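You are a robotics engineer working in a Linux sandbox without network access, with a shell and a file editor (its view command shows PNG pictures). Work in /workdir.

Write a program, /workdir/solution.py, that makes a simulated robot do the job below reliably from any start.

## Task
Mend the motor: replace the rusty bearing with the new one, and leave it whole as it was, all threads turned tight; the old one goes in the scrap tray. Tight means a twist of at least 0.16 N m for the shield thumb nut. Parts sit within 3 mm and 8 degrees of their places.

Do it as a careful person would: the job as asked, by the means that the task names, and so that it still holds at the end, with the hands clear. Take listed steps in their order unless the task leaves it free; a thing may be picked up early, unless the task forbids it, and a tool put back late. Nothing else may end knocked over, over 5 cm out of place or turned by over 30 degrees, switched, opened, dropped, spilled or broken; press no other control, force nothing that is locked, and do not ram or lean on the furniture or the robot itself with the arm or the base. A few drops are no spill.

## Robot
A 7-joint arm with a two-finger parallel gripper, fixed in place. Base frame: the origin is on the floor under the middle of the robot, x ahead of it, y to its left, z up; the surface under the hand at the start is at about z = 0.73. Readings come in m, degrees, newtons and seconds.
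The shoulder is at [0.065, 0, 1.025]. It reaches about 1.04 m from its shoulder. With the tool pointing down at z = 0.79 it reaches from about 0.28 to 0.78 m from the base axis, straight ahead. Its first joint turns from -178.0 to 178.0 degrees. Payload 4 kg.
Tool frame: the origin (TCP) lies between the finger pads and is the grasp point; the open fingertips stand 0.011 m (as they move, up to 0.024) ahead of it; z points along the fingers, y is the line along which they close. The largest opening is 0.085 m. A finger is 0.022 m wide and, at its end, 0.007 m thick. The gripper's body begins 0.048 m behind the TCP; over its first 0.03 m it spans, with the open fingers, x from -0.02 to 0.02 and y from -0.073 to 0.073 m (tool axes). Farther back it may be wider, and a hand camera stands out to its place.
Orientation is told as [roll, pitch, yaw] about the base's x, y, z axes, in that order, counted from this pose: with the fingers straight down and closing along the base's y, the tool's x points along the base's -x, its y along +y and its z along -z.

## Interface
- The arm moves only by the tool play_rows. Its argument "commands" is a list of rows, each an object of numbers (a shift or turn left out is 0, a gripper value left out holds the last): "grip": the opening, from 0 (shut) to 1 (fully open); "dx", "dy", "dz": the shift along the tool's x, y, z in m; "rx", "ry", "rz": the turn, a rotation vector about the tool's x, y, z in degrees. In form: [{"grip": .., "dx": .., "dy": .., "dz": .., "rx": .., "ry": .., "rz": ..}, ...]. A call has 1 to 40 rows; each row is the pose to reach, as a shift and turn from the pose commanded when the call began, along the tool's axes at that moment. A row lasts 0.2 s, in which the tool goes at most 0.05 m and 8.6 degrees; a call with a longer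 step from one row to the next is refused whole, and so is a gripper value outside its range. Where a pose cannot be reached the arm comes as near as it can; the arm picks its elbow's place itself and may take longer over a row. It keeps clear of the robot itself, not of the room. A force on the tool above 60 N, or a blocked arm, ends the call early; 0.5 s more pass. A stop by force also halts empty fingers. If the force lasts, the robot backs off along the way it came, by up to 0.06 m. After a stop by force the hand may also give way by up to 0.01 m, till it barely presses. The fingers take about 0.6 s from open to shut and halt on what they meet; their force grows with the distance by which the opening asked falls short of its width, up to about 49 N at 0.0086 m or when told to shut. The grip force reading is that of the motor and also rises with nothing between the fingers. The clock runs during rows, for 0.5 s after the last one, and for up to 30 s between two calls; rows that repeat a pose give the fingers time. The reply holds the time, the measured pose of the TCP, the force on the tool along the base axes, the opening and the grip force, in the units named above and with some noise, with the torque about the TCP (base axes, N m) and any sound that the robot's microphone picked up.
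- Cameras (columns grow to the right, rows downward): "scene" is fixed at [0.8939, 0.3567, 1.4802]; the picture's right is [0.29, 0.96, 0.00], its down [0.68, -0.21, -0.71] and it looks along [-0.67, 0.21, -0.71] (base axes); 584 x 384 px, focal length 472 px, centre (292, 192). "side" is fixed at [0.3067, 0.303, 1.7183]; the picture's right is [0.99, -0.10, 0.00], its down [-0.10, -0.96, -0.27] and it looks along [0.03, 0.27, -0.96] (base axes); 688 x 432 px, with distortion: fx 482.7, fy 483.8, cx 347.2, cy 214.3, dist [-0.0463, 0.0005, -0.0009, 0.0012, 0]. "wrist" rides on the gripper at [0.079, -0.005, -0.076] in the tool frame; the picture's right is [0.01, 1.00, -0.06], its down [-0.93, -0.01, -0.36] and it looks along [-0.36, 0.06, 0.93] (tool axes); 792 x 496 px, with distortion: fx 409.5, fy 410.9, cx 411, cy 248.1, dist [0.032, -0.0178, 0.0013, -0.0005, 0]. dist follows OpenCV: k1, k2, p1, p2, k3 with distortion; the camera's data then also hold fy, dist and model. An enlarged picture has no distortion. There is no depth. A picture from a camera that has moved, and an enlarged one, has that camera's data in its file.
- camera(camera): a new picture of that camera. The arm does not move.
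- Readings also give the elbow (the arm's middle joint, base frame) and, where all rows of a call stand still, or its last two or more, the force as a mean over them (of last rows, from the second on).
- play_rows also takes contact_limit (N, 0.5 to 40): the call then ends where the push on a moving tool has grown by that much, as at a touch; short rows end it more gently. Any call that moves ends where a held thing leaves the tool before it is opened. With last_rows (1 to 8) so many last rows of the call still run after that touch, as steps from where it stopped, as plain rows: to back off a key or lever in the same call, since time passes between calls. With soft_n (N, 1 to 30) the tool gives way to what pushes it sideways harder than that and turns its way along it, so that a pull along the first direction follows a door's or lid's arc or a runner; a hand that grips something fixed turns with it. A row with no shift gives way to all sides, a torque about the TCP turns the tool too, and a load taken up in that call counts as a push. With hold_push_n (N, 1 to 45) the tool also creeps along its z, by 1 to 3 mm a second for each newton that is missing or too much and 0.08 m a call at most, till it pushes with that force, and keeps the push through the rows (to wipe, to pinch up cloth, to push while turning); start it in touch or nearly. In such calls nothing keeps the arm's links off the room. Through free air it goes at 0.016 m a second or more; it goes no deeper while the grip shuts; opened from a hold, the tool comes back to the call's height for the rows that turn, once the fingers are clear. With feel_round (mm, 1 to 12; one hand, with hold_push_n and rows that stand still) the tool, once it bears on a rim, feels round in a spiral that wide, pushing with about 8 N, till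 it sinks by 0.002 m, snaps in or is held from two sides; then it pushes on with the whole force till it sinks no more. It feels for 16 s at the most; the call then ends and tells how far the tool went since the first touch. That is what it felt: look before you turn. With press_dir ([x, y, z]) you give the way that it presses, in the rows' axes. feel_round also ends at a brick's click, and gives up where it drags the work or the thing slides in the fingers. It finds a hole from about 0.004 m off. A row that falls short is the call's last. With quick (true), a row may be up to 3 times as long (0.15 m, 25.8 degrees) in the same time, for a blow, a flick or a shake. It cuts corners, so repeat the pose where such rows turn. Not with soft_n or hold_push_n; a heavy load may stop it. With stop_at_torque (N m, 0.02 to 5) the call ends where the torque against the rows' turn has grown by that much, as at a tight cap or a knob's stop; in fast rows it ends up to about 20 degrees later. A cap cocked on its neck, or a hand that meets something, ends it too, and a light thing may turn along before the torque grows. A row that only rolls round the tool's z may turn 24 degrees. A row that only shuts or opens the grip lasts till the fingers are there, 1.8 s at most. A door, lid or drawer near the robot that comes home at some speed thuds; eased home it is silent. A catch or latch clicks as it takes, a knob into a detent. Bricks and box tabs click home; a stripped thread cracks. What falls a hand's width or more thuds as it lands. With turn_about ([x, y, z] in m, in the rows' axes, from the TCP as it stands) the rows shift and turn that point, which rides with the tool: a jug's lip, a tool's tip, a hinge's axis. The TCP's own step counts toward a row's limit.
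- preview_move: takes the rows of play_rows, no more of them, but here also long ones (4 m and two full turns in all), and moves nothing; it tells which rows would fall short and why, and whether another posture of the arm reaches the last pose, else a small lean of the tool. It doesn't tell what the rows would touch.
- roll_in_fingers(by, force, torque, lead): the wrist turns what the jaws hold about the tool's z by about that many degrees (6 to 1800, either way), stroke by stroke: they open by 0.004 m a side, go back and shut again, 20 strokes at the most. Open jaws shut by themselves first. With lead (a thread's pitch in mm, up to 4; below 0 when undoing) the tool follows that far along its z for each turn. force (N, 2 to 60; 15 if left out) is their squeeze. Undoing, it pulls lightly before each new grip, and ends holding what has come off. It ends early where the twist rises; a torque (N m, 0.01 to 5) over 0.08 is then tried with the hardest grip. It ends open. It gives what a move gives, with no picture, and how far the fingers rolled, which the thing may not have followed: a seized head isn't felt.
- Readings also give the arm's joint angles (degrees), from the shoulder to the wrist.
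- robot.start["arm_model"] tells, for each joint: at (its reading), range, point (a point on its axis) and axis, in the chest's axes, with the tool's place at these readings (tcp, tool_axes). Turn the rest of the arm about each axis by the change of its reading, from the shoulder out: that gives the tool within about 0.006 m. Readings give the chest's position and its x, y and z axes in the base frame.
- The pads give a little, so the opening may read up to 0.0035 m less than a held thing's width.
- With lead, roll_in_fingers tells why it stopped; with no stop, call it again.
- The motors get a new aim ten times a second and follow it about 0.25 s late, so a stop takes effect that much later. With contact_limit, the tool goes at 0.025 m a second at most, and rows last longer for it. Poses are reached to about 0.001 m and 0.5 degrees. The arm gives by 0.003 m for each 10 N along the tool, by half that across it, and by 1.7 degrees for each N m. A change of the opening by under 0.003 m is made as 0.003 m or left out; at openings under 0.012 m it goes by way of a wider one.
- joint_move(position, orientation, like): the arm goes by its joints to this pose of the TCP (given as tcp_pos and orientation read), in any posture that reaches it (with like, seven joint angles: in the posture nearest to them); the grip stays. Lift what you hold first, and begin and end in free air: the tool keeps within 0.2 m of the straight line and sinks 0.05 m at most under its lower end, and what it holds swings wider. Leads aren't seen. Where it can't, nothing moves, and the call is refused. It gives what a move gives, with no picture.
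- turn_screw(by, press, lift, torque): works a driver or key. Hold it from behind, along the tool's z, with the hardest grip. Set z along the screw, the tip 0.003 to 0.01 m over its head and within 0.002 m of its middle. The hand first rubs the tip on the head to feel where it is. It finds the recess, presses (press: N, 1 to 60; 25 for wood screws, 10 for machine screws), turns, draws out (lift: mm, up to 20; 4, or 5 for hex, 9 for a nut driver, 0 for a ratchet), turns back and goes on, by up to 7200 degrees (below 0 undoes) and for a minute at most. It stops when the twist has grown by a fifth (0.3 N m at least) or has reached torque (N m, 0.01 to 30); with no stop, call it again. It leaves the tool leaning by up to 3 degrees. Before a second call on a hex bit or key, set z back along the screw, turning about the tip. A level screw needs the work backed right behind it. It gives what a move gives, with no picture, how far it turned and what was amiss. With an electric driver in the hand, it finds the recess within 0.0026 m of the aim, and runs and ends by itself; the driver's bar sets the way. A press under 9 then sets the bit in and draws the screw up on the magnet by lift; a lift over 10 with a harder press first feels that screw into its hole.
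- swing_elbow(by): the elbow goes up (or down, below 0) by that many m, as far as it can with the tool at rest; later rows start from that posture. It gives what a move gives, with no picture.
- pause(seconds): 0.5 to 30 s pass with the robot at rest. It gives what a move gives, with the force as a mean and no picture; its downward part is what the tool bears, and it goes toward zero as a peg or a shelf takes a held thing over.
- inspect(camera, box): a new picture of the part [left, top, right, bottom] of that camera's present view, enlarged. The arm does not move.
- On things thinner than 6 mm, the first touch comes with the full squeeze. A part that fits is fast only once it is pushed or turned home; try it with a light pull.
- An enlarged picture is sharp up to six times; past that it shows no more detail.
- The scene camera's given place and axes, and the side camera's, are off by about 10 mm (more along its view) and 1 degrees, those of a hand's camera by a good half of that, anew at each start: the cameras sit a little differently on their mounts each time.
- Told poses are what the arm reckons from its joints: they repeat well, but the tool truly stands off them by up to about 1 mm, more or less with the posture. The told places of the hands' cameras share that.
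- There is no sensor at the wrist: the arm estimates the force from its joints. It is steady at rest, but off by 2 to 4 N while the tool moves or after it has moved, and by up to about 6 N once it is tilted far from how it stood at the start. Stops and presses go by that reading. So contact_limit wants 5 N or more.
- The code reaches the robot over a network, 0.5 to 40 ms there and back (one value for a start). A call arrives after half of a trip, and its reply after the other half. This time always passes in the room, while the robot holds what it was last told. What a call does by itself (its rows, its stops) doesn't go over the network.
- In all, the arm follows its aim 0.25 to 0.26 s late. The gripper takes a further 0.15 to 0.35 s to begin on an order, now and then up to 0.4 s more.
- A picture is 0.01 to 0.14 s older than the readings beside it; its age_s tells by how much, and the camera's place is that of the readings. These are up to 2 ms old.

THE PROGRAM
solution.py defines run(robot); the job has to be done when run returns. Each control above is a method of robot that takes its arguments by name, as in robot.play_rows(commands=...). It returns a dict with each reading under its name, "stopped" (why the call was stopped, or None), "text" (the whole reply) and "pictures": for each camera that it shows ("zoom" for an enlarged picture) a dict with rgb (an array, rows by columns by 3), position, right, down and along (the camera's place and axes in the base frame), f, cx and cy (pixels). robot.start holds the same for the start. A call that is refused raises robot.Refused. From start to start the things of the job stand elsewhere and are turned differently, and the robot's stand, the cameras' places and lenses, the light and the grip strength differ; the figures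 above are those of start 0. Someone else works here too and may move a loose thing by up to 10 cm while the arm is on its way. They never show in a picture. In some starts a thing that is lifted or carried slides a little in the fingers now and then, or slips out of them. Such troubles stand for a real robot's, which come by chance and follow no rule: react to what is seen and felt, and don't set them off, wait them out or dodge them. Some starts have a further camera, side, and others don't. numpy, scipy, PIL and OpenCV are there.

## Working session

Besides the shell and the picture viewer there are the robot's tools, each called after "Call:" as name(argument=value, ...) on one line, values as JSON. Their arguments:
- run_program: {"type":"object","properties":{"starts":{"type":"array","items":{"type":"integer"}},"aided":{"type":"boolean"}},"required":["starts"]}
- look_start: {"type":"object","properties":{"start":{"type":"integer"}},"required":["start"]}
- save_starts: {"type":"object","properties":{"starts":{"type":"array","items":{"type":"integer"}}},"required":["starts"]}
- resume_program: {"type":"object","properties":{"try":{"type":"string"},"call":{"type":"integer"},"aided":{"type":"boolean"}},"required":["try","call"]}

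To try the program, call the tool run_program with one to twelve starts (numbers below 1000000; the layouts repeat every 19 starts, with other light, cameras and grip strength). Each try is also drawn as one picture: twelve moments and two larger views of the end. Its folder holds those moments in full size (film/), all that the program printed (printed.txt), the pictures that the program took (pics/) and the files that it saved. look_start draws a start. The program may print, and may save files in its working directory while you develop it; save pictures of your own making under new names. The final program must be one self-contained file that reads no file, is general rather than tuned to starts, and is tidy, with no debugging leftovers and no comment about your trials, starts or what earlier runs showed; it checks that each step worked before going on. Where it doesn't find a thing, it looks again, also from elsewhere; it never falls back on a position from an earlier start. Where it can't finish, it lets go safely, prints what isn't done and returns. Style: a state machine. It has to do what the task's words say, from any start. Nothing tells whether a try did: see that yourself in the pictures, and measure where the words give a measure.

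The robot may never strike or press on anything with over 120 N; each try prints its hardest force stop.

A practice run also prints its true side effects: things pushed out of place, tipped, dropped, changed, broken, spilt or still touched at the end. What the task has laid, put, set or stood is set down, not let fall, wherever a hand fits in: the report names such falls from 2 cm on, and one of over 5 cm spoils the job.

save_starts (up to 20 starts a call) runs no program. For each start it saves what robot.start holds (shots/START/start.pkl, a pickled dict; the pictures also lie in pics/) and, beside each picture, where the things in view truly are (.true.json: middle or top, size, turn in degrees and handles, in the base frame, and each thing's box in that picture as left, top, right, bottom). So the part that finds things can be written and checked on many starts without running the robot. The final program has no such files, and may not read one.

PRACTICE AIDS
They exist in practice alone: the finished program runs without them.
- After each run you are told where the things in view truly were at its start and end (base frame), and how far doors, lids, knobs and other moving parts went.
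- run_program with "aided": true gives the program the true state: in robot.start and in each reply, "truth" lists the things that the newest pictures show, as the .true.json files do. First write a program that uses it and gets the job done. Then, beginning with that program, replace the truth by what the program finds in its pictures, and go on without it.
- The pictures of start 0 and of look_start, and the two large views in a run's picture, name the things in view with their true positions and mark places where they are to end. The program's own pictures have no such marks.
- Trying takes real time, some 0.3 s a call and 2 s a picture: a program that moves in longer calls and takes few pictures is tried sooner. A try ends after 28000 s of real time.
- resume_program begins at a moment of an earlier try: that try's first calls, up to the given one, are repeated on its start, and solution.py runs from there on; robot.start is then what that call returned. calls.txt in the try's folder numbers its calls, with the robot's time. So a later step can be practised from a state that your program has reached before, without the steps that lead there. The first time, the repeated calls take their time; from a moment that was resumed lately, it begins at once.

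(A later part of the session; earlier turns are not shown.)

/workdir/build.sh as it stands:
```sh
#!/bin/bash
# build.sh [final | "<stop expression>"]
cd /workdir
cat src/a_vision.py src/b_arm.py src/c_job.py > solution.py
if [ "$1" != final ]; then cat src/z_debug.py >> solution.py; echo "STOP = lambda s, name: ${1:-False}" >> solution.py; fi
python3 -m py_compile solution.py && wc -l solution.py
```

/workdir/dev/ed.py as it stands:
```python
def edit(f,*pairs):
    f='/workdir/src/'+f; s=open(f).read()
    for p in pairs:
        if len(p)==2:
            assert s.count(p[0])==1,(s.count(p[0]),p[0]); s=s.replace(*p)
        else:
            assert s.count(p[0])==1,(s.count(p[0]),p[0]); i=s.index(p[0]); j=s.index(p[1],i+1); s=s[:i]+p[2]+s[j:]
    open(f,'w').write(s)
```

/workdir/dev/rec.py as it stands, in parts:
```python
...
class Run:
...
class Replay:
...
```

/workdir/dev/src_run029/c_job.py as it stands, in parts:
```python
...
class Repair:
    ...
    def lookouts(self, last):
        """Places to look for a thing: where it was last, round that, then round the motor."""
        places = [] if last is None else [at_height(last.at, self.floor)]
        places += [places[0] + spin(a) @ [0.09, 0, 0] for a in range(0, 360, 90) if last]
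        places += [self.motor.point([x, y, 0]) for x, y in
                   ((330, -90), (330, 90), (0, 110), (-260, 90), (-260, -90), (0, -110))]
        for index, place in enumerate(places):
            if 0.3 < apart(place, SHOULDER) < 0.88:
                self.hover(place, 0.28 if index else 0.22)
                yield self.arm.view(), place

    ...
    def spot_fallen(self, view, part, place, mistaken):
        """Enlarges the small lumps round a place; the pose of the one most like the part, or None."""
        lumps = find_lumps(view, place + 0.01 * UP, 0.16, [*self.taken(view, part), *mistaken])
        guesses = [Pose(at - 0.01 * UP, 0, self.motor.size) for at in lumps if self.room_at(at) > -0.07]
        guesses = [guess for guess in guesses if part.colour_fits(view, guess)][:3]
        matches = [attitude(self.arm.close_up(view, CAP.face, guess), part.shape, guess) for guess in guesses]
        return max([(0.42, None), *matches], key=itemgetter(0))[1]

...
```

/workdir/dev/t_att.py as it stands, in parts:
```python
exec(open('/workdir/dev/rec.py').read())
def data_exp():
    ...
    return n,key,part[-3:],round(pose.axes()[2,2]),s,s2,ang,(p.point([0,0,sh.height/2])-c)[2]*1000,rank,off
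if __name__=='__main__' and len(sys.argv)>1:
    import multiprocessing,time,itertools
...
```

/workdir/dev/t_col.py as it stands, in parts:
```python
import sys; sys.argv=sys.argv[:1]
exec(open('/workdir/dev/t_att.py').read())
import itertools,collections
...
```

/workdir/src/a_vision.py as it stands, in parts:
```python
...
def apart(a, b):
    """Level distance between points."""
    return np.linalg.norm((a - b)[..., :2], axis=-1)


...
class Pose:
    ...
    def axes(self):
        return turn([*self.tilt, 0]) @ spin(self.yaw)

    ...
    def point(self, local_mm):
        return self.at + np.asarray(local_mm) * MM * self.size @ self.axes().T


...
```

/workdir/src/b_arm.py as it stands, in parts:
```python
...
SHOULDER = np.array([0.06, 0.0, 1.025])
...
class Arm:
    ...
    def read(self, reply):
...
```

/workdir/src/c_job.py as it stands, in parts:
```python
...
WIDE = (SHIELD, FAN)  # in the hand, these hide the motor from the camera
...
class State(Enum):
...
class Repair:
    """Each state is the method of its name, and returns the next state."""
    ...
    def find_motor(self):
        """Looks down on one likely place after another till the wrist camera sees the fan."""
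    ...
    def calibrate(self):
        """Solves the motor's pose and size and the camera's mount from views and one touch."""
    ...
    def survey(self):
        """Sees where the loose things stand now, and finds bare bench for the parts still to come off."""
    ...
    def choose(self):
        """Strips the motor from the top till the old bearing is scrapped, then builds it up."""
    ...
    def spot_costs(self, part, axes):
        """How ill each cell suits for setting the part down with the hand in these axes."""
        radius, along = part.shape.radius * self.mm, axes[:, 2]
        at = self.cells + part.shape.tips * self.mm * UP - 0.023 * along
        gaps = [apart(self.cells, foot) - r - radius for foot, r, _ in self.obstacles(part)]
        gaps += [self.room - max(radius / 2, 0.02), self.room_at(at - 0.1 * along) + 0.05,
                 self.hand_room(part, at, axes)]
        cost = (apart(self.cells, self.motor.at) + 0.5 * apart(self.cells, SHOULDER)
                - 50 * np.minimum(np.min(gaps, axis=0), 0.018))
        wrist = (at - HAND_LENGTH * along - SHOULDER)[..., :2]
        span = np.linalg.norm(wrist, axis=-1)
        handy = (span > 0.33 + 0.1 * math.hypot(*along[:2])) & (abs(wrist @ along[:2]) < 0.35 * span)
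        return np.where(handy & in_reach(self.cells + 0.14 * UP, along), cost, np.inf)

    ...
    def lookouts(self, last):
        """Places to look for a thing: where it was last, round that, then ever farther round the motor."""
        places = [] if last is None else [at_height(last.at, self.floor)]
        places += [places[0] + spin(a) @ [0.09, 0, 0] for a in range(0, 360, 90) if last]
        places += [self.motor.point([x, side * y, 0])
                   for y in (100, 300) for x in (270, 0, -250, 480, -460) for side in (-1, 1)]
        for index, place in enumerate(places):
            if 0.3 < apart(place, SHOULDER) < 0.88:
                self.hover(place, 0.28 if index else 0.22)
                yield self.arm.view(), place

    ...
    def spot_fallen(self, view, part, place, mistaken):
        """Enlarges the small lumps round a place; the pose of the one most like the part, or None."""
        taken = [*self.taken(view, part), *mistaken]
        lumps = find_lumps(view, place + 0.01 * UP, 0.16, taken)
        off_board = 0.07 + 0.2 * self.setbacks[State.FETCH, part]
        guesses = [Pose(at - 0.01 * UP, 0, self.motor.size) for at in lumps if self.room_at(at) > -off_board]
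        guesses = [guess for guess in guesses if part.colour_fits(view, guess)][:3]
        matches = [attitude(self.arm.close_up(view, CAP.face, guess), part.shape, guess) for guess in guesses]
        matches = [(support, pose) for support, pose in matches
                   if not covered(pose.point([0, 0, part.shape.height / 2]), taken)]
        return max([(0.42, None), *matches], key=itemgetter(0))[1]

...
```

View /tmp/m.png

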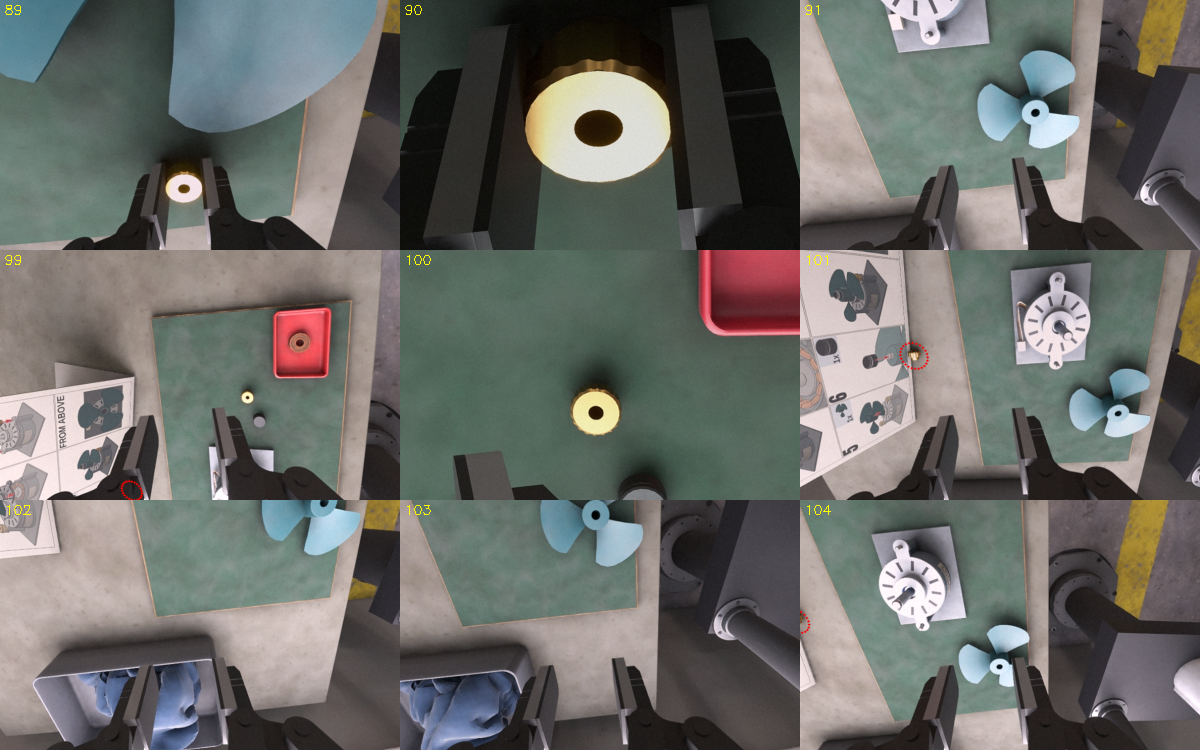

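```bash
cd /workdir && cat > /tmp/e4.py <<'E'
import sys; sys.path.insert(0,'/workdir/dev')
from ed import edit
edit('c_job.py',
('round that, then ever farther round the motor."""','round that, then round the motor."""'),
('''        places += [self.motor.point([x, side * y, 0])
                   for y in (100, 300) for x in (270, 0, -250, 480, -460) for side in (-1, 1)]
''','''        places += [self.motor.point([x, y, 0]) for x, y in
                   ((330, -90), (330, 90), (0, 110), (-260, 90), (-260, -90), (0, -110))]
'''),
('''        off_board = 0.07 + 0.2 * self.setbacks[State.FETCH, part]
''',''),('> -off_board]','> -0.07]'))
E
python3 /tmp/e4.py; ./build.sh; for d in runs/025_* runs/030_*; do echo -n "${d: -3} "; grep -m1 'calibrate (' $d/log.txt | sed -E 's/.*calibrate \(([-0-9.]+),([-0-9.]+),.*/\1 \2/' | awk '{printf "r=%d ", sqrt(($1-60)^2+$2^2)}'; grep ' survey tray' $d/log.txt | sed -n 4p | sed -E "s/.*spots //; s/\.[0-9]//g; s/[]'[]//g; s/, / | /g"; done; grep -h -B1 -A1 "DISC\|slip" /dev/null; grep -v ' \. ' runs/030_start207/log.txt | grep -A8 "STATE fetch first nut" | cut -c1-130 | head -20
```

```text
1615 solution.py
100 r=564 -199,62 | 136,-32 | 133,33 | -173,-106 | 96,-122
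101 r=667 -200,62 | -285,-119 | -291,-35 | -172,-110 | 99,-122
102 r=575 -195,67 | 131,38 | -285,-106 | -176,-98 | 134,-30
103 r=566 -194,65 | 137,-27 | 131,35 | -175,-98 | 99,-121
104 r=651 -222,85 | 186,-30 | 102,-120 | -192,-93 | 142,-23
105 r=557 -197,60 | 136,31 | 112,91 | -171,-102 | 132,-31
106 r=603 -196,64 | -280,-103 | 98,-113 | -173,-108 | 136,-25
107 r=608 -197,66 | 136,32 | 104,-112 | -173,-108 | 136,-35
108 r=566 -197,76 | 144,-28 | 133,59 | -188,-103 | 100,-130
109 r=625 171,8 | -191,68 | -276,-100 | -171,-101 | 98,-113
110 r=564 -196,63 | 134,-27 | 130,40 | -174,-102 | 97,-121
111 r=519 -194,78 | 133,45 | 182,-27 | -181,-97 | 138,-26
200 r=555 -197,60 | 132,-31 | 131,33 | -171,-102 | 94,-124
201 r=602 -200,60 | -282,-103 | 174,-19 | -174,-107 | 136,-28
202 r=609 -197,67 | 136,32 | 177,-29 | -174,-108 | 136,-36
203 r=566 -197,76 | 137,44 | 186,-17 | -186,-105 | 143,-23
204 r=625 167,8 | -199,45 | -276,-99 | -171,-100 | 98,-113
205 r=564 -196,63 | 130,40 | -282,-112 | -174,-101 | 134,-26
206 r=519 -197,73 | 101,-120 | 132,46 | -181,-101 | 138,-25
207 r=550 -200,62 | 138,-30 | 132,54 | -177,-111 | 98,-127
208 r=493 -192,89 | 129,-36 | 128,35 | -188,-71 | 95,-117
209 r=617 -198,51 | -275,-102 | 179,-16 | -167,-110 | 132,-32
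210 r=637 -199,77 | 137,-45 | 169,-115 | -186,-96 | 112,-104
211 r=609 -199,63 | 137,-28 | 176,-18 | -174,-110 | 99,-127
 420  689.5 p89  STATE fetch first nut 1196
 430  700.4 p92    locate (471.9,458.1,743.5|4.1|1.0311|0.0,0.0) []
 433  706.4 p92  SETBACK fetch it is not in the fingers
 433  706.4 p92  STATE recover first nut 1213
 436  710.3 p92  STATE choose first nut 1216
 436  710.3 p92  STATE fetch first nut 1216
 445  720.5 p95    locate (442.9,409.6,743.5|4.1|1.0311|0.0,0.0) []
 451  727.9 p97    measure_hold foot -0.4,0.0,27.2  true True []
 452  729.7 p97  STATE mount first nut 1242
 456  732.1 p99    locate_motor (332.1,478.7,743.5|4.4|1.0311|0.0,0.0) []
 461  736.2 p101   measure_hold foot -0.4,0.0,27.2  true True []
 464  740.3 p101 STATE secure first nut 1264
 470  747.2 p101   feel_for 6.85
 486  831.1 p101   feel_for 1.55
```

```bash
cd /workdir && nproc && cat > dev/t_spots.py <<'E'
exec(open('/workdir/dev/rec.py').read())
import os, multiprocessing as mp
def one(d):
    r=Run(os.path.basename(d)); J=Repair(Replay(r))
    try:
        J.find_motor(); J.calibrate(); J.choose(); J.survey()
    except Exception as e: return d[-3:]+' '+repr(e)[:60]
    return d[-3:]+f' dz{(J.floor-r.motor.at[2])*1000:.1f} dxy{apart(J.motor.at,r.motor.at)*1000:.2f} '+' | '.join("%d,%d r%d"%(*((p.spot-J.motor.at)@J.motor.axes())[:2]*1000,apart(p.spot,SHOULDER)*100) for p in J.stack[1:])
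if __name__=='__main__':
    cv2.setNumThreads(1)
    with mp.Pool(4) as P: print('\n'.join(P.map(one,sorted(glob.glob('/workdir/runs/030_*')+glob.glob('/workdir/runs/025_start10[0-4]')))))
E
sed -i 's/+ 0.5 \* apart(self.cells, SHOULDER)/+ 0.25 * apart(self.cells, SHOULDER)/' src/c_job.py; OMP_NUM_THREADS=1 timeout 550 python3 dev/t_spots.py
```

```text
2
100 dz-0.1 dxy0.12 178,11 r66 | -193,69 r58 | -234,49 r56 | -173,-106 r41 | 96,-122 r51
101 dz-0.1 dxy0.04 -200,59 r64 | -284,-106 r46 | -298,-25 r54 | -172,-111 r49 | 98,-123 r63
102 dz-0.1 dxy0.04 -195,68 r54 | 131,41 r69 | 174,-26 r67 | -176,-97 r39 | 133,-31 r64
103 dz-0.1 dxy0.04 -194,64 r54 | 131,35 r67 | 99,-121 r54 | -174,-99 r39 | 133,-26 r63
104 dz-0.1 dxy0.07 -218,85 r70 | 190,-30 r70 | 102,-120 r58 | -191,-93 r52 | 146,-23 r69
200 dz-0.0 dxy0.05 -196,56 r48 | 94,-124 r56 | 129,41 r68 | -170,-106 r36 | 134,-23 r64
201 dz-0.0 dxy0.05 -195,67 r57 | 175,-19 r70 | -282,-103 r39 | -173,-106 r42 | 137,-28 r67
202 dz0.0 dxy0.01 -197,67 r62 | 136,32 r70 | 177,-28 r68 | -173,-108 r44 | 136,-35 r65
203 dz-0.1 dxy0.00 -196,84 r59 | 137,44 r67 | 184,-25 r64 | -188,-99 r41 | 142,-24 r62
204 dz-0.1 dxy0.06 167,7 r70 | -185,76 r67 | -221,33 r62 | -171,-100 r49 | 98,-114 r56
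205 dz-0.1 dxy0.00 -196,63 r53 | 130,40 r67 | 174,-30 r66 | -174,-101 r38 | 134,-28 r63
206 dz-0.1 dxy0.05 -190,83 r55 | 133,45 r62 | 100,-121 r47 | -181,-100 r37 | 138,-26 r57
207 dz-0.1 dxy0.05 -199,63 r53 | 142,-30 r61 | 132,54 r67 | -176,-110 r36 | 98,-127 r52
208 dz-0.1 dxy0.01 168,8 r62 | -173,100 r49 | -214,75 r46 | -188,-70 r33 | 94,-117 r48
209 dz-0.0 dxy0.05 -198,52 r60 | 172,-35 r68 | -276,-105 r44 | -167,-110 r45 | 132,-33 r66
210 dz-0.0 dxy0.05 -193,80 r68 | 140,-16 r67 | 160,-96 r61 | -186,-95 r51 | 117,-89 r60
211 dz-0.0 dxy0.03 -196,72 r60 | 137,-28 r67 | 176,-18 r70 | -174,-106 r43 | 99,-126 r57
```

```bash
cd /workdir && cat > /tmp/e5.py <<'E'
import sys; sys.path.insert(0,'/workdir/dev')
from ed import edit
edit('c_job.py',
('''        cost = (apart(self.cells, self.motor.at) + 0.25 * apart(self.cells, SHOULDER)
                - 50 * np.minimum(np.min(gaps, axis=0), 0.018))
''','''        carrying = 1 if part.shape in WIDE or part.astray else 4  # a small part that falls may roll far
        cost = (carrying * apart(self.cells, self.motor.at) + 0.5 * apart(self.cells, SHOULDER)
                - 50 * np.minimum(np.min(gaps, axis=0), 0.018))
'''))
E
python3 /tmp/e5.py; OMP_NUM_THREADS=1 timeout 550 python3 dev/t_spots.py
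```

```text
100 dz-0.1 dxy0.12 -199,62 r57 | 133,33 r65 | 96,-122 r51 | -173,-106 r41 | 136,-32 r60
101 dz-0.1 dxy0.04 -200,59 r64 | 128,-45 r70 | 69,-141 r59 | -172,-111 r49 | 103,-116 r63
102 dz-0.1 dxy0.04 -195,68 r54 | 131,37 r68 | 103,-108 r56 | -176,-97 r39 | 134,-27 r64
103 dz-0.1 dxy0.04 -194,64 r54 | 131,35 r67 | 99,-121 r54 | -174,-99 r39 | 133,-26 r63
104 dz-0.1 dxy0.07 -218,85 r70 | 102,-120 r58 | 186,-30 r70 | -191,-93 r52 | 142,-23 r68
200 dz-0.0 dxy0.05 -196,56 r48 | 129,41 r68 | 94,-124 r56 | -170,-106 r36 | 134,-23 r64
201 dz-0.0 dxy0.05 -200,60 r56 | 175,-19 r70 | 98,-107 r59 | -173,-106 r42 | 137,-28 r67
202 dz0.0 dxy0.01 -197,67 r62 | 136,32 r70 | 104,-108 r57 | -173,-108 r44 | 137,-31 r65
203 dz-0.1 dxy0.00 -197,75 r58 | 137,44 r67 | 178,30 r68 | -186,-107 r40 | 142,-24 r62
204 dz-0.1 dxy0.06 167,7 r70 | -193,53 r64 | -234,27 r62 | -171,-100 r49 | 98,-110 r56
205 dz-0.1 dxy0.00 -196,63 r53 | 120,64 r68 | 97,-114 r54 | -174,-101 r38 | 135,-20 r63
206 dz-0.1 dxy0.05 -197,74 r54 | 133,45 r62 | 100,-121 r47 | -181,-100 r37 | 138,-26 r57
207 dz-0.1 dxy0.05 -199,63 r53 | 135,41 r66 | 98,-127 r52 | -176,-110 r36 | 138,-30 r61
208 dz-0.1 dxy0.01 -188,90 r48 | 128,35 r60 | 98,-113 r49 | -188,-70 r33 | 129,-36 r56
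209 dz-0.0 dxy0.05 -198,52 r60 | 172,-7 r70 | 129,23 r70 | -167,-110 r45 | 132,-33 r66
210 dz-0.0 dxy0.05 -193,80 r68 | 142,7 r69 | 107,-111 r57 | -186,-95 r51 | 130,-55 r63
211 dz-0.0 dxy0.03 -199,63 r59 | 99,-126 r57 | 176,-18 r70 | -173,-110 r43 | 137,-28 r67
```

```bash
cd /workdir && ./build.sh final && awk 'length>110' solution.py; ./build.sh
```

```text
1556 solution.py
1616 solution.py
```

Call:
run_program(starts=[212,213,214,215,216,217,218,219,220,221,222,223])

```text
start 212: the program ran to its end; ended at 1205 s after 646 calls; force stops 0; side effects: none; picture: runs/031_start212/film.png
truly, at the start (base frame, m): new bearing middle [0.532, 0.345, 0.755], turned -3.0 degrees; motor end shield middle [0.378, 0.449, 0.818], turned -3.0 degrees; motor fan middle [0.378, 0.456, 0.845], turned -3.0 degrees; shield thumb nut middle [0.439, 0.446, 0.821], turned -3.0 degrees; shaft cap middle [0.378, 0.449, 0.876], turned -3.0 degrees; motor scrap top [0.657, 0.346, 0.754], turned -177.0 degrees; fan motor middle [0.378, 0.449, 0.814], turned -3.0 degrees
truly, at the end (base frame, m): new bearing middle [0.377, 0.448, 0.817], turned 12.0 degrees; motor end shield middle [0.377, 0.448, 0.818], turned -3.0 degrees; motor fan middle [0.377, 0.454, 0.845], turned -3.0 degrees; shield thumb nut middle [0.315, 0.451, 0.821], turned 147.0 degrees; shield thumb nut middle [0.439, 0.445, 0.821], turned 4.0 degrees; shaft cap middle [0.377, 0.448, 0.876], turned 39.0 degrees; rusty bearing middle [0.658, 0.345, 0.759], turned 98.0 degrees; motor scrap top [0.657, 0.346, 0.754], turned -177.0 degrees; fan motor middle [0.377, 0.448, 0.814], turned -3.0 degrees; motor job board middle [0.377, 0.439, 0.744], turned -3.0 degrees; motor leaflet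 middle [0.364, 0.716, 0.871], turned -1.0 degrees; scrap tray middle [0.657, 0.346, 0.761], turned -177.0 degrees
The motor is mended.
sim 1205.5 real 2108 calls 646 pics 112

start 213: the program ran to its end; ended at 1078 s after 629 calls; force stops 0; side effects: none; picture: runs/031_start213/film.png
truly, at the start (base frame, m): new bearing middle [0.455, 0.326, 0.751], turned -3.0 degrees; motor end shield middle [0.303, 0.433, 0.814], turned -3.0 degrees; motor fan middle [0.303, 0.44, 0.841], turned -3.0 degrees; shield thumb nut middle [0.364, 0.43, 0.818], turned 11.0 degrees; shaft cap middle [0.303, 0.433, 0.871], turned -3.0 degrees; motor scrap top [0.585, 0.325, 0.75], turned -167.0 degrees; fan motor middle [0.303, 0.433, 0.81], turned -3.0 degrees; motor job board middle [0.302, 0.423, 0.741], turned -3.0 degrees; motor leaflet middle [0.32, 0.752, 0.868], turned -3.0 degrees
truly, at the end (base frame, m): new bearing middle [0.303, 0.433, 0.813], turned -3.0 degrees; motor end shield middle [0.302, 0.433, 0.814], turned -3.0 degrees; motor fan middle [0.303, 0.44, 0.841], turned -3.0 degrees; shield thumb nut middle [0.241, 0.436, 0.817], turned -121.0 degrees; shield thumb nut middle [0.364, 0.43, 0.817], turned -86.0 degrees; shaft cap middle [0.302, 0.433, 0.871], turned 23.0 degrees; rusty bearing middle [0.586, 0.327, 0.756], turned 103.0 degrees; motor scrap top [0.585, 0.325, 0.75], turned -167.0 degrees; fan motor middle [0.302, 0.433, 0.81], turned -3.0 degrees; motor job board middle [0.302, 0.423, 0.741], turned -3.0 degrees; motor leaflet middle [0.32, 0.752, 0.868], turned -3.0 degrees; scrap tray middle [0.585, 0.325, 0.758], turned -167.0 degrees
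The motor is mended.
sim 1078.2 real 1851 calls 629 pics 119

start 214: the program ran to its end; ended at 1128 s after 650 calls; force stops 0; side effects: none; picture: runs/031_start214/film.png
truly, at the start (base frame, m): new bearing middle [0.352, 0.492, 0.749], turned 12.0 degrees; motor end shield middle [0.178, 0.554, 0.809], turned 12.0 degrees; motor fan middle [0.176, 0.56, 0.835], turned 12.0 degrees; shield thumb nut middle [0.12, 0.541, 0.812], turned 12.0 degrees; shield thumb nut middle [0.235, 0.566, 0.814], turned 176.0 degrees; shaft cap middle [0.178, 0.554, 0.864], turned 12.0 degrees; motor scrap top [0.486, 0.514, 0.748], turned 4.0 degrees; fan motor middle [0.178, 0.554, 0.805], turned 12.0 degrees; motor job board middle [0.18, 0.544, 0.739], turned 12.0 degrees; scrap tray middle [0.486, 0.514, 0.755], turned 4.0 degrees
truly, at the end (base frame, m): new bearing middle [0.178, 0.554, 0.808], turned 12.0 degrees; motor end shield middle [0.178, 0.555, 0.809], turned 11.0 degrees; motor fan middle [0.176, 0.561, 0.835], turned 11.0 degrees; shield thumb nut middle [0.12, 0.542, 0.812], turned 25.0 degrees; shield thumb nut middle [0.235, 0.566, 0.812], turned -163.0 degrees; shaft cap middle [0.178, 0.554, 0.864], turned 35.0 degrees; rusty bearing middle [0.488, 0.515, 0.753], turned 93.0 degrees; motor scrap top [0.486, 0.514, 0.748], turned 4.0 degrees; fan motor middle [0.178, 0.554, 0.805], turned 11.0 degrees; motor job board middle [0.179, 0.545, 0.739], turned 12.0 degrees; motor leaflet middle [0.21, 0.912, 0.866], turned 5.0 degrees; scrap tray middle [0.486, 0.514, 0.755], turned 4.0 degrees
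The motor is mended.
sim 1128.0 real 1900 calls 650 pics 119

start 215: the program ran to its end; ended at 1194 s after 630 calls; force stops 0; side effects: none; picture: runs/031_start215/film.png
truly, at the start (base frame, m): new bearing middle [0.525, 0.511, 0.748], turned 5.0 degrees; motor end shield middle [0.361, 0.596, 0.81], turned 5.0 degrees; motor fan middle [0.36, 0.603, 0.837], turned 5.0 degrees; shield thumb nut middle [0.421, 0.601, 0.814], turned -15.0 degrees; shaft cap middle [0.361, 0.596, 0.867], turned 5.0 degrees; motor scrap top [0.657, 0.526, 0.748], turned -69.0 degrees
truly, at the end (base frame, m): new bearing middle [0.361, 0.597, 0.809], turned 15.0 degrees; motor end shield middle [0.361, 0.597, 0.81], turned 4.0 degrees; motor fan middle [0.361, 0.604, 0.837], turned 5.0 degrees; shield thumb nut middle [0.3, 0.592, 0.813], turned 140.0 degrees; shield thumb nut middle [0.422, 0.602, 0.813], turned -103.0 degrees; shaft cap middle [0.361, 0.597, 0.867], turned -3.0 degrees; rusty bearing middle [0.658, 0.525, 0.753], turned 22.0 degrees; motor scrap top [0.657, 0.527, 0.748], turned -69.0 degrees; fan motor middle [0.361, 0.597, 0.806], turned 4.0 degrees; motor job board middle [0.362, 0.587, 0.737], turned 5.0 degrees; motor leaflet middle [0.267, 0.883, 0.864], turned 12.0 degrees; scrap tray middle [0.657, 0.527, 0.755], turned -69.0 degrees
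The motor is mended.
sim 1194.2 real 2028 calls 630 pics 115

start 216: the program ran to its end; ended at 1224 s after 694 calls; force stops 0; side effects: none; picture: runs/031_start216/film.png
truly, at the start (base frame, m): new bearing middle [0.532, 0.406, 0.753], turned 5.0 degrees; motor end shield middle [0.367, 0.487, 0.812], turned 5.0 degrees; motor fan middle [0.367, 0.494, 0.837], turned 5.0 degrees; shield thumb nut middle [0.425, 0.492, 0.817], turned -18.0 degrees; shaft cap middle [0.367, 0.487, 0.866], turned 5.0 degrees; motor scrap top [0.652, 0.403, 0.752], turned -177.0 degrees; fan motor middle [0.367, 0.487, 0.808], turned 5.0 degrees; motor job board middle [0.368, 0.478, 0.742], turned 5.0 degrees
truly, at the end (base frame, m): new bearing middle [0.367, 0.487, 0.811], turned 9.0 degrees; motor end shield middle [0.367, 0.487, 0.812], turned 4.0 degrees; motor fan middle [0.366, 0.493, 0.837], turned 3.0 degrees; shield thumb nut middle [0.309, 0.482, 0.815], turned 123.0 degrees; shield thumb nut middle [0.425, 0.491, 0.815], turned 6.0 degrees; shaft cap middle [0.367, 0.486, 0.866], turned 50.0 degrees; rusty bearing middle [0.654, 0.403, 0.757], turned 93.0 degrees; motor scrap top [0.653, 0.403, 0.752], turned -177.0 degrees; fan motor middle [0.367, 0.486, 0.808], turned 4.0 degrees; motor job board middle [0.368, 0.478, 0.742], turned 5.0 degrees; motor leaflet middle [0.407, 0.765, 0.869], turned 1.0 degrees; scrap tray middle [0.653, 0.403, 0.76], turned -177.0 degrees
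MOUNT, shield: it has slid in the fingers
The motor is mended.
sim 1223.8 real 2169 calls 694 pics 128

start 217: the program ran to its end; ended at 1159 s after 658 calls; force stops 0; side effects: none; picture: runs/031_start217/film.png
truly, at the start (base frame, m): new bearing middle [0.431, 0.47, 0.748], turned 13.0 degrees; motor end shield middle [0.264, 0.528, 0.806], turned 13.0 degrees; motor fan middle [0.263, 0.534, 0.831], turned 13.0 degrees; shield thumb nut middle [0.209, 0.515, 0.809], turned 13.0 degrees; shield thumb nut middle [0.32, 0.541, 0.809], turned 13.0 degrees; shaft cap middle [0.264, 0.528, 0.86], turned 13.0 degrees; motor scrap top [0.544, 0.497, 0.747], turned 13.0 degrees; blue shirt middle [-0.247, 0.596, 0.779], its own corners (two of the hem, then the upper outer ends) [[-0.157, 0.626, 0.739], [-0.253, 0.576, 0.737], [-0.198, 0.74, 0.748], [-0.166, 0.554, 0.737]], the middle of its top edge [-0.362, 0.603, 0.74], 12% lying open; washing basket middle [-0.26, 0.616, 0.773], turned 103.0 degrees
truly, at the end (base frame, m): new bearing middle [0.265, 0.527, 0.805], turned 13.0 degrees; motor end shield middle [0.265, 0.527, 0.806], turned 13.0 degrees; motor fan middle [0.263, 0.533, 0.831], turned 13.0 degrees; shield thumb nut middle [0.209, 0.514, 0.809], turned 116.0 degrees; shield thumb nut middle [0.32, 0.539, 0.809], turned -125.0 degrees; shaft cap middle [0.265, 0.527, 0.86], turned 47.0 degrees; rusty bearing middle [0.546, 0.497, 0.752], turned 103.0 degrees; motor scrap top [0.545, 0.497, 0.747], turned 13.0 degrees; fan motor middle [0.265, 0.527, 0.802], turned 13.0 degrees; motor job board middle [0.266, 0.519, 0.738], turned 13.0 degrees; motor leaflet middle [0.135, 0.803, 0.865], turned 6.0 degrees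; scrap tray middle [0.545, 0.497, 0.754], turned 13.0 degrees
The motor is mended.
sim 1159.3 real 1888 calls 658 pics 121

start 218: the program ran to its end; ended at 1146 s after 620 calls; force stops 0; side effects: none; picture: runs/031_start218/film.png
truly, at the start (base frame, m): new bearing middle [0.376, 0.551, 0.742], turned 4.0 degrees; motor end shield middle [0.213, 0.633, 0.807], turned 4.0 degrees; motor fan middle [0.212, 0.64, 0.835], turned 4.0 degrees; shield thumb nut middle [0.277, 0.638, 0.81], turned 4.0 degrees; shaft cap middle [0.213, 0.633, 0.867], turned 4.0 degrees; motor scrap top [0.509, 0.567, 0.74], turned 102.0 degrees
truly, at the end (base frame, m): new bearing middle [0.213, 0.632, 0.806], turned -42.0 degrees; motor end shield middle [0.214, 0.632, 0.807], turned 4.0 degrees; motor fan middle [0.211, 0.639, 0.835], turned 14.0 degrees; shield thumb nut middle [0.149, 0.627, 0.81], turned 153.0 degrees; shield thumb nut middle [0.277, 0.636, 0.81], turned 159.0 degrees; shaft cap middle [0.213, 0.632, 0.867], turned -109.0 degrees; rusty bearing middle [0.511, 0.566, 0.746], turned 11.0 degrees; motor scrap top [0.509, 0.567, 0.74], turned 102.0 degrees; fan motor middle [0.213, 0.632, 0.803], turned 4.0 degrees; motor job board middle [0.214, 0.624, 0.731], turned 4.0 degrees; motor leaflet middle [0.242, 0.973, 0.857], turned 5.0 degrees; scrap tray middle [0.509, 0.567, 0.747], turned 102.0 degrees
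The motor is mended.
sim 1146.0 real 1934 calls 620 pics 121

start 219: the program ran to its end; ended at 1128 s after 650 calls; force stops 0; side effects: none; picture: runs/031_start219/film.png
truly, at the start (base frame, m): new bearing middle [0.191, -0.61, 0.753], turned -105.0 degrees; motor end shield middle [0.321, -0.492, 0.812], turned -105.0 degrees; motor fan middle [0.327, -0.493, 0.837], turned -105.0 degrees; shield thumb nut middle [0.307, -0.547, 0.816], turned -153.0 degrees; shaft cap middle [0.321, -0.492, 0.866], turned -105.0 degrees; motor scrap top [0.162, -0.722, 0.752], turned -105.0 degrees; fan motor middle [0.321, -0.492, 0.808], turned -105.0 degrees; motor job board middle [0.312, -0.489, 0.743], turned -105.0 degrees
truly, at the end (base frame, m): new bearing middle [0.321, -0.492, 0.811], turned -105.0 degrees; motor end shield middle [0.321, -0.493, 0.812], turned -104.0 degrees; motor fan middle [0.327, -0.494, 0.837], turned -105.0 degrees; shield thumb nut middle [0.336, -0.436, 0.815], turned -66.0 degrees; shield thumb nut middle [0.307, -0.548, 0.815], turned -98.0 degrees; shaft cap middle [0.321, -0.492, 0.866], turned -47.0 degrees; rusty bearing middle [0.161, -0.723, 0.757], turned -15.0 degrees; motor scrap top [0.162, -0.722, 0.752], turned -105.0 degrees; fan motor middle [0.321, -0.492, 0.808], turned -104.0 degrees; motor job board middle [0.312, -0.489, 0.743], turned -105.0 degrees; motor leaflet middle [0.621, -0.541, 0.87], turned -113.0 degrees; scrap tray middle [0.162, -0.722, 0.759], turned -105.0 degrees
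The motor is mended.
sim 1127.7 real 1888 calls 650 pics 119

start 220: the program ran to its end; ended at 1107 s after 638 calls; force stops 0; side effects: none; picture: runs/031_start220/film.png
truly, at the start (base frame, m): new bearing middle [0.486, 0.473, 0.753], turned 10.0 degrees; motor end shield middle [0.323, 0.543, 0.814], turned 10.0 degrees; motor fan middle [0.321, 0.549, 0.84], turned 10.0 degrees; shield thumb nut middle [0.264, 0.532, 0.818], turned 113.0 degrees; shield thumb nut middle [0.381, 0.553, 0.817], turned -142.0 degrees; shaft cap middle [0.323, 0.543, 0.869], turned 10.0 degrees; motor scrap top [0.6, 0.494, 0.752], turned 10.0 degrees; fan motor middle [0.323, 0.543, 0.81], turned 10.0 degrees; motor job board middle [0.324, 0.533, 0.743], turned 10.0 degrees; blue shirt middle [-0.184, 0.637, 0.785], its own corners (two of the hem, then the upper outer ends) [[-0.093, 0.662, 0.744], [-0.191, 0.616, 0.743], [-0.128, 0.778, 0.753], [-0.105, 0.591, 0.742]], the middle of its top edge [-0.298, 0.649, 0.746], 12% lying open; washing basket middle [-0.196, 0.658, 0.78], turned 100.0 degrees; motor leaflet middle [0.2, 0.817, 0.87], turned 12.0 degrees
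truly, at the end (base frame, m): new bearing middle [0.323, 0.544, 0.813], turned 10.0 degrees; motor end shield middle [0.323, 0.545, 0.814], turned 10.0 degrees; motor fan middle [0.322, 0.551, 0.84], turned 10.0 degrees; shield thumb nut middle [0.264, 0.533, 0.817], turned -10.0 degrees; shield thumb nut middle [0.382, 0.554, 0.817], turned 96.0 degrees; shaft cap middle [0.323, 0.544, 0.869], turned 44.0 degrees; rusty bearing middle [0.601, 0.494, 0.757], turned 100.0 degrees; motor scrap top [0.601, 0.494, 0.752], turned 10.0 degrees; fan motor middle [0.323, 0.544, 0.81], turned 10.0 degrees; motor job board middle [0.324, 0.534, 0.743], turned 10.0 degrees; motor leaflet middle [0.2, 0.817, 0.87], turned 12.0 degrees; scrap tray middle [0.601, 0.494, 0.76], turned 10.0 degrees
The motor is mended.
sim 1106.5 real 1829 calls 638 pics 114

start 221: the program ran to its end; ended at 1132 s after 651 calls; force stops 0; side effects: none; picture: runs/031_start221/film.png
truly, at the start (base frame, m): new bearing middle [0.428, 0.496, 0.751], turned 7.0 degrees; motor end shield middle [0.258, 0.576, 0.813], turned 7.0 degrees; motor fan middle [0.257, 0.582, 0.839], turned 7.0 degrees; shaft cap middle [0.258, 0.576, 0.87], turned 7.0 degrees; motor scrap top [0.562, 0.509, 0.75], turned -161.0 degrees; scrap tray middle [0.562, 0.509, 0.756], turned -161.0 degrees
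truly, at the end (base frame, m): new bearing middle [0.258, 0.576, 0.812], turned 7.0 degrees; motor end shield middle [0.259, 0.577, 0.813], turned 7.0 degrees; motor fan middle [0.258, 0.583, 0.839], turned 7.0 degrees; shield thumb nut middle [0.198, 0.569, 0.816], turned 171.0 degrees; shaft cap middle [0.258, 0.576, 0.87], turned 29.0 degrees; rusty bearing middle [0.564, 0.509, 0.755], turned 109.0 degrees; motor scrap top [0.562, 0.509, 0.75], turned -161.0 degrees; fan motor middle [0.258, 0.576, 0.809], turned 7.0 degrees; motor job board middle [0.26, 0.566, 0.74], turned 7.0 degrees; motor leaflet middle [0.295, 0.913, 0.867], turned 5.0 degrees; scrap tray middle [0.562, 0.509, 0.756], turned -161.0 degrees
The motor is mended.
sim 1131.5 real 1881 calls 651 pics 123

start 222: the program ran to its end; ended at 1108 s after 603 calls; force stops 0; side effects: none; picture: runs/031_start222/film.png
truly, at the start (base frame, m): new bearing middle [0.553, 0.295, 0.748], turned -15.0 degrees; motor end shield middle [0.428, 0.431, 0.813], turned -15.0 degrees; motor fan middle [0.43, 0.437, 0.841], turned -15.0 degrees; shield thumb nut middle [0.49, 0.414, 0.817], turned 35.0 degrees; shaft cap middle [0.428, 0.431, 0.872], turned -15.0 degrees; motor scrap top [0.671, 0.265, 0.747], turned -15.0 degrees
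truly, at the end (base frame, m): new bearing middle [0.429, 0.431, 0.812], turned -15.0 degrees; motor end shield middle [0.428, 0.431, 0.813], turned -15.0 degrees; motor fan middle [0.43, 0.438, 0.841], turned -14.0 degrees; shield thumb nut middle [0.367, 0.447, 0.816], turned 117.0 degrees; shield thumb nut middle [0.49, 0.414, 0.816], turned 177.0 degrees; shaft cap middle [0.428, 0.431, 0.872], turned 90.0 degrees; rusty bearing middle [0.673, 0.265, 0.752], turned 75.0 degrees; motor scrap top [0.671, 0.265, 0.747], turned -15.0 degrees; fan motor middle [0.428, 0.431, 0.809], turned -15.0 degrees; motor job board middle [0.426, 0.421, 0.737], turned -15.0 degrees; motor leaflet middle [0.606, 0.722, 0.864], turned -22.0 degrees; scrap tray middle [0.671, 0.265, 0.754], turned -15.0 degrees
The motor is mended.
sim 1107.6 real 1856 calls 603 pics 107

start 223: the program ran to its end; ended at 1179 s after 658 calls; force stops 0; side effects: none; picture: runs/031_start223/film.png
truly, at the start (base frame, m): new bearing middle [0.323, 0.554, 0.736], turned 10.0 degrees; motor end shield middle [0.151, 0.619, 0.793], turned 10.0 degrees; motor fan middle [0.15, 0.625, 0.817], turned 10.0 degrees; shield thumb nut middle [0.096, 0.61, 0.798], turned 15.0 degrees; shield thumb nut middle [0.206, 0.629, 0.797], turned 10.0 degrees; shaft cap middle [0.151, 0.619, 0.845], turned 10.0 degrees; motor scrap top [0.442, 0.564, 0.736], turned -169.0 degrees
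truly, at the end (base frame, m): new bearing middle [0.15, 0.62, 0.792], turned -37.0 degrees; motor end shield middle [0.15, 0.62, 0.793], turned 9.0 degrees; motor fan middle [0.149, 0.626, 0.817], turned 10.0 degrees; shield thumb nut middle [0.095, 0.611, 0.796], turned -91.0 degrees; shield thumb nut middle [0.205, 0.629, 0.796], turned -118.0 degrees; shaft cap middle [0.15, 0.62, 0.845], turned -2.0 degrees; rusty bearing middle [0.443, 0.565, 0.741], turned 101.0 degrees; motor scrap top [0.441, 0.565, 0.736], turned -169.0 degrees; fan motor middle [0.15, 0.62, 0.789], turned 9.0 degrees; motor job board middle [0.152, 0.611, 0.726], turned 10.0 degrees; motor leaflet middle [0.014, 0.869, 0.853], turned 12.0 degrees; scrap tray middle [0.441, 0.565, 0.743], turned -169.0 degrees
The motor is mended.
sim 1179.2 real 2085 calls 658 pics 125
```

```bash
cd /workdir; cp -r src dev/src_run031; grep -m1 'calibrate (' runs/031_start218/log.txt | cut -c1-170; awk '/STATE fetch fan/{f=1} f' runs/031_start218/log.txt | grep -v -e pause -e joint | cut -c1-150 | head -70
```

```text
  36   36.1 p15    calibrate (213.8,632.5,735.9|4.4|1.0701|0.0,0.0) err 4.5,2.8,-3.2,3.7,-9.4,-14.7 twist 0.1 true []
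 535 1052.9 p102 STATE fetch fan 1786
 536 1054.2 p102     . play_ 1 277.6,636.2,923.4 o 0.1,-0.1,-175.8 F -0.2,-0.1,0.8 w 52.9 0.1 j3 -11   
 537 1055.2 p102     . play_ 2 214.2,630.7,923.3 o 0.0,0.0,-175.9 F 0.6,1.1,0.6 w 52.9 0.1 j3 -11   
 541 1056.9 p104   locate_motor (214.9,631.1,735.9|4.4|1.0701|0.0,0.0) []
 542 1059.1 p104     . play_ 7 29.8,523.2,956.2 o -0.1,0.0,-175.9 F 0.0,-0.4,0.3 w 52.9 0.0 j3 -12   
 545 1060.9 p105     . play_ 1 29.4,524.6,924.5 o 0.0,-0.2,-175.8 F -0.4,0.1,0.2 w 52.9 0.1 j3 -12   
 546 1064.8 p105     . play_ 3 29.7,523.9,838.1 o 0.0,-0.2,-175.8 F 0.2,1.3,1.2 w 52.9 0.0 j3 -11   
 549 1065.9 p107   locate (29.3,524.2,735.9|4.4|1.0701|0.0,0.0) []
 550 1066.7 p107     . play_ 1 29.7,523.9,838.3 o 0.0,-0.2,-175.8 F 0.2,1.3,1.2 w 52.9 0.0 j3 -11   
 551 1069.3 p107     . play_ 10 29.7,524.4,793.3 o 0.0,-0.1,-175.8 F 0.5,0.7,0.5 w 52.9 0.1 j3 -10   
 552 1070.9 p107     . play_ 1 29.7,524.4,793.3 o 0.0,-0.1,-175.8 F 0.3,0.6,1.0 w 40.3 34.9 j3 -10   
 554 1071.9 p108   measure_hold foot -0.3,0.0,57.4  true True []
 555 1073.9 p108     . play_ 6 29.7,523.8,958.3 o 0.0,-0.2,-175.9 F -0.1,0.4,-0.4 w 40.3 35.0 j3 -13   
 555 1073.9 p108 STATE mount fan 1812
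 556 1075.8 p108     . play_ 7 215.6,630.9,957.4 o 0.0,-0.1,-175.7 F 0.3,1.0,-0.4 w 40.3 35.5 j3 -10   
 557 1076.7 p108     . play_ 1 215.7,631.1,942.0 o -0.1,0.0,-175.7 F 0.4,0.5,-0.9 w 40.3 34.3 j3 -10   
 559 1077.7 p109   measure_hold foot -0.3,0.0,57.4  true True []
 560 1081.1 p109     . play_ 14 215.0,631.2,874.0 o 0.0,0.0,-175.7 F -0.6,0.6,-1.4 w 40.3 34.4 j3 -9   
 561 1083.3 p109     . play_ 11 214.9,631.3,868.0 o 0.0,0.0,-175.7 F -0.5,0.9,0.1 w 40.3 35.2 j3 -9 stopped in row 8: the force on the tool chang  
 562 1084.4 p109     . play_ 1 215.0,631.1,867.8 o 0.0,0.0,-175.7 F -0.3,0.9,-0.2 w 52.9 0.0 j3 -9   
 562 1084.4 p109 STATE secure fan 1835
 563 1085.1 p109     . play_ 1 215.1,631.0,889.1 o 0.0,0.0,-175.7 F 0.0,0.0,0.1 w 52.9 0.0 j3 -9   
 564 1086.2 p109     . play_ 1 215.1,631.1,889.4 o 0.0,0.0,-175.7 F 0.0,0.3,0.7 w 21.6 0.2 j3 -9   
 565 1087.0 p109     . play_ 1 215.1,631.1,889.3 o 0.0,0.0,-175.7 F 0.0,0.3,0.7 w 21.6 0.1 j3 -9   
 567 1090.0 p109     . play_ 12 214.9,631.1,882.3 o 0.0,0.0,-175.7 F -0.1,0.1,1.1 w 21.6 0.4 j3 -9 stopped in row 9: the force on the tool chang  
 567 1090.0 p109   feel_for 0.53
 568 1091.1 p109     . play_ 2 214.6,631.0,923.8 o -0.1,0.0,-175.7 F -0.7,0.6,-0.4 w 21.6 0.0 j3 -9   
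 568 1091.1 p109 STATE choose fan 1846
 568 1091.1 p109 STATE fetch cap 1846
 569 1092.2 p109     . play_ 1 214.9,630.9,923.7 o 0.0,0.0,-175.7 F -0.9,0.6,-0.2 w 35.6 0.0 j3 -9   
 570 1093.7 p109     . play_ 5 361.3,612.7,955.4 o -1.0,0.3,-175.6 F 0.1,0.8,-0.3 w 35.6 0.0 j3 -8   
 574 1096.5 p110     . play_ 1 361.1,616.4,924.5 o 0.0,0.0,-175.7 F -0.1,0.7,0.3 w 35.6 0.1 j3 -8   
 575 1101.6 p110     . play_ 4 360.9,615.8,810.4 o 0.0,0.0,-175.7 F -0.2,1.2,0.8 w 35.6 0.0 j3 -8   
 578 1102.6 p112   locate (360.2,616.4,735.9|4.4|1.0701|0.0,0.0) []
 579 1103.9 p112     . play_ 1 359.8,616.5,810.7 o 0.0,0.0,-175.7 F -0.3,1.0,0.8 w 35.6 0.1 j3 -8   
 580 1106.5 p112     . play_ 10 359.9,616.5,762.0 o 0.0,0.0,-175.7 F -0.6,0.7,0.4 w 35.6 0.0 j3 -7   
 581 1107.6 p112     . play_ 1 359.9,616.5,761.9 o 0.0,0.0,-175.7 F -0.7,0.6,0.4 w 23.0 34.9 j3 -7   
 584 1108.6 p114   measure_hold foot 0.3,0.0,26.0  true True []
 585 1110.5 p114     . play_ 6 359.9,616.4,926.6 o 0.0,-0.1,-175.7 F -1.2,0.9,0.0 w 23.0 34.9 j3 -7   
 585 1110.5 p114 STATE mount cap 1868
 586 1112.0 p114     . play_ 5 215.1,630.7,926.6 o 0.0,0.1,-175.7 F 0.2,0.7,-0.3 w 23.0 34.8 j3 -7   
 589 1113.0 p116   locate_motor (213.7,631.2,735.9|13.5|1.0701|0.0,0.0) []
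 590 1114.1 p116     . play_ 2 212.8,631.3,910.2 o 0.2,-0.1,-166.4 F -1.0,1.3,0.4 w 23.0 35.2 j3 -9   
 593 1115.1 p118   measure_hold foot 0.3,0.0,26.0  true True []
 594 1116.6 p118     . play_ 4 213.0,631.0,892.9 o 0.2,-0.1,-166.5 F -0.8,-0.3,-0.2 w 23.0 35.3 j3 -8   
 595 1118.8 p118     . play_ 11 213.5,631.6,885.3 o 0.2,-0.1,-166.5 F -0.9,0.4,1.2 w 23.0 34.6 j3 -10 stopped in row 9: the force on the tool chang  
 596 1120.0 p118     . play_ 1 213.4,631.6,885.2 o 0.2,-0.1,-166.5 F -0.9,0.5,0.2 w 35.3 0.0 j3 -10   
 596 1120.0 p118 STATE secure cap 1887
 597 1120.7 p118     . play_ 1 213.3,630.8,907.0 o 0.2,-0.1,-166.5 F 0.4,0.2,-0.5 w 35.3 0.1 j3 -10   
 598 1122.0 p118     . play_ 1 213.3,630.9,907.2 o 0.1,0.0,-166.5 F 0.5,0.3,0.1 w 14.4 0.1 j3 -10   
 599 1122.7 p118     . play_ 1 213.8,631.8,907.4 o 0.1,0.0,-166.5 F 0.3,0.2,0.2 w 14.4 0.1 j3 -10   
 601 1125.7 p118     . play_ 12 213.6,631.8,900.1 o 0.2,0.0,-166.5 F 0.0,0.5,1.2 w 14.4 0.2 j3 -10 stopped in row 8: the force on the tool chang  
 601 1125.7 p118   feel_for 1.10
 602 1126.6 p118     . play_ 2 213.7,632.2,900.0 o 0.0,0.0,-166.5 F -0.2,-0.7,5.4 w 14.4 0.1 j3 -10   
 603 1127.5 p118     . play_ 2 213.7,632.1,899.9 o -0.1,0.2,-166.5 F -0.1,-1.1,9.1 w 14.4 0.0 j3 -10   
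 604 1128.5 p118     . play_ 2 213.8,632.1,899.8 o -0.2,0.2,-166.5 F -1.0,-1.7,12.6 w 14.4 0.9 j3 -10   
 605 1129.4 p118     . play_ 2 213.8,632.1,899.6 o -0.3,0.2,-166.5 F -1.4,-3.3,18.0 w 14.8 1.2 j3 -10   
 606 1130.3 p118     . play_ 2 213.6,632.1,899.5 o -0.5,0.3,-166.5 F -1.1,-2.7,21.6 w 14.8 0.8 j3 -10   
 607 1131.2 p118     . play_ 2 213.7,632.1,899.3 o -0.5,0.4,-166.5 F -1.2,-3.8,25.2 w 14.8 2.5 j3 -10   
 608 1132.7 p118     . play_ 2 213.0,633.4,898.5 o -0.4,0.4,-166.4 F -1.9,-1.6,28.0 w 0.0 9.3 j3 -10  snap 
 609 1134.4 p118     . play_ 3 212.9,633.7,899.0 o -0.3,0.0,-166.5 F -0.5,0.8,3.3 w 14.4 0.0 j3 -10   
 610 1135.3 p118     . play_ 1 213.1,633.5,924.1 o -0.3,0.0,-166.5 F -0.6,0.7,0.9 w 14.8 0.0 j3 -10   
 610 1135.3 p118 STATE choose cap 1925
 610 1135.3 p118 STATE inspect  1925
 611 1137.2 p118     . play_ 1 213.5,633.2,923.9 o -0.1,-0.1,-166.5 F -0.6,0.8,0.0 w 85.0 0.0 j3 -10   
 612 1139.6 p118     . play_ 9 499.7,551.3,955.2 o -3.0,3.6,-166.3 F -0.1,1.3,-0.1 w 85.3 0.2 j3 -9   
 615 1141.3 p119   locate_tray (512.1,566.4,756.9|101.6|1.0000|0.0,0.0) []
 616 1143.8 p119     . play_ 9 213.6,630.9,923.9 o -0.1,0.2,-166.7 F -0.2,0.9,0.3 w 85.0 0.1 j3 -8   
 619 1144.8 p121   locate_motor (213.7,631.4,735.9|13.5|1.0701|0.0,0.0) []
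 620 1146.0 p121     . play_ 2 213.4,631.3,986.1 o -0.3,0.0,-166.7 F -0.5,0.8,0.8 w 85.0 0.1 j3 -8   
```

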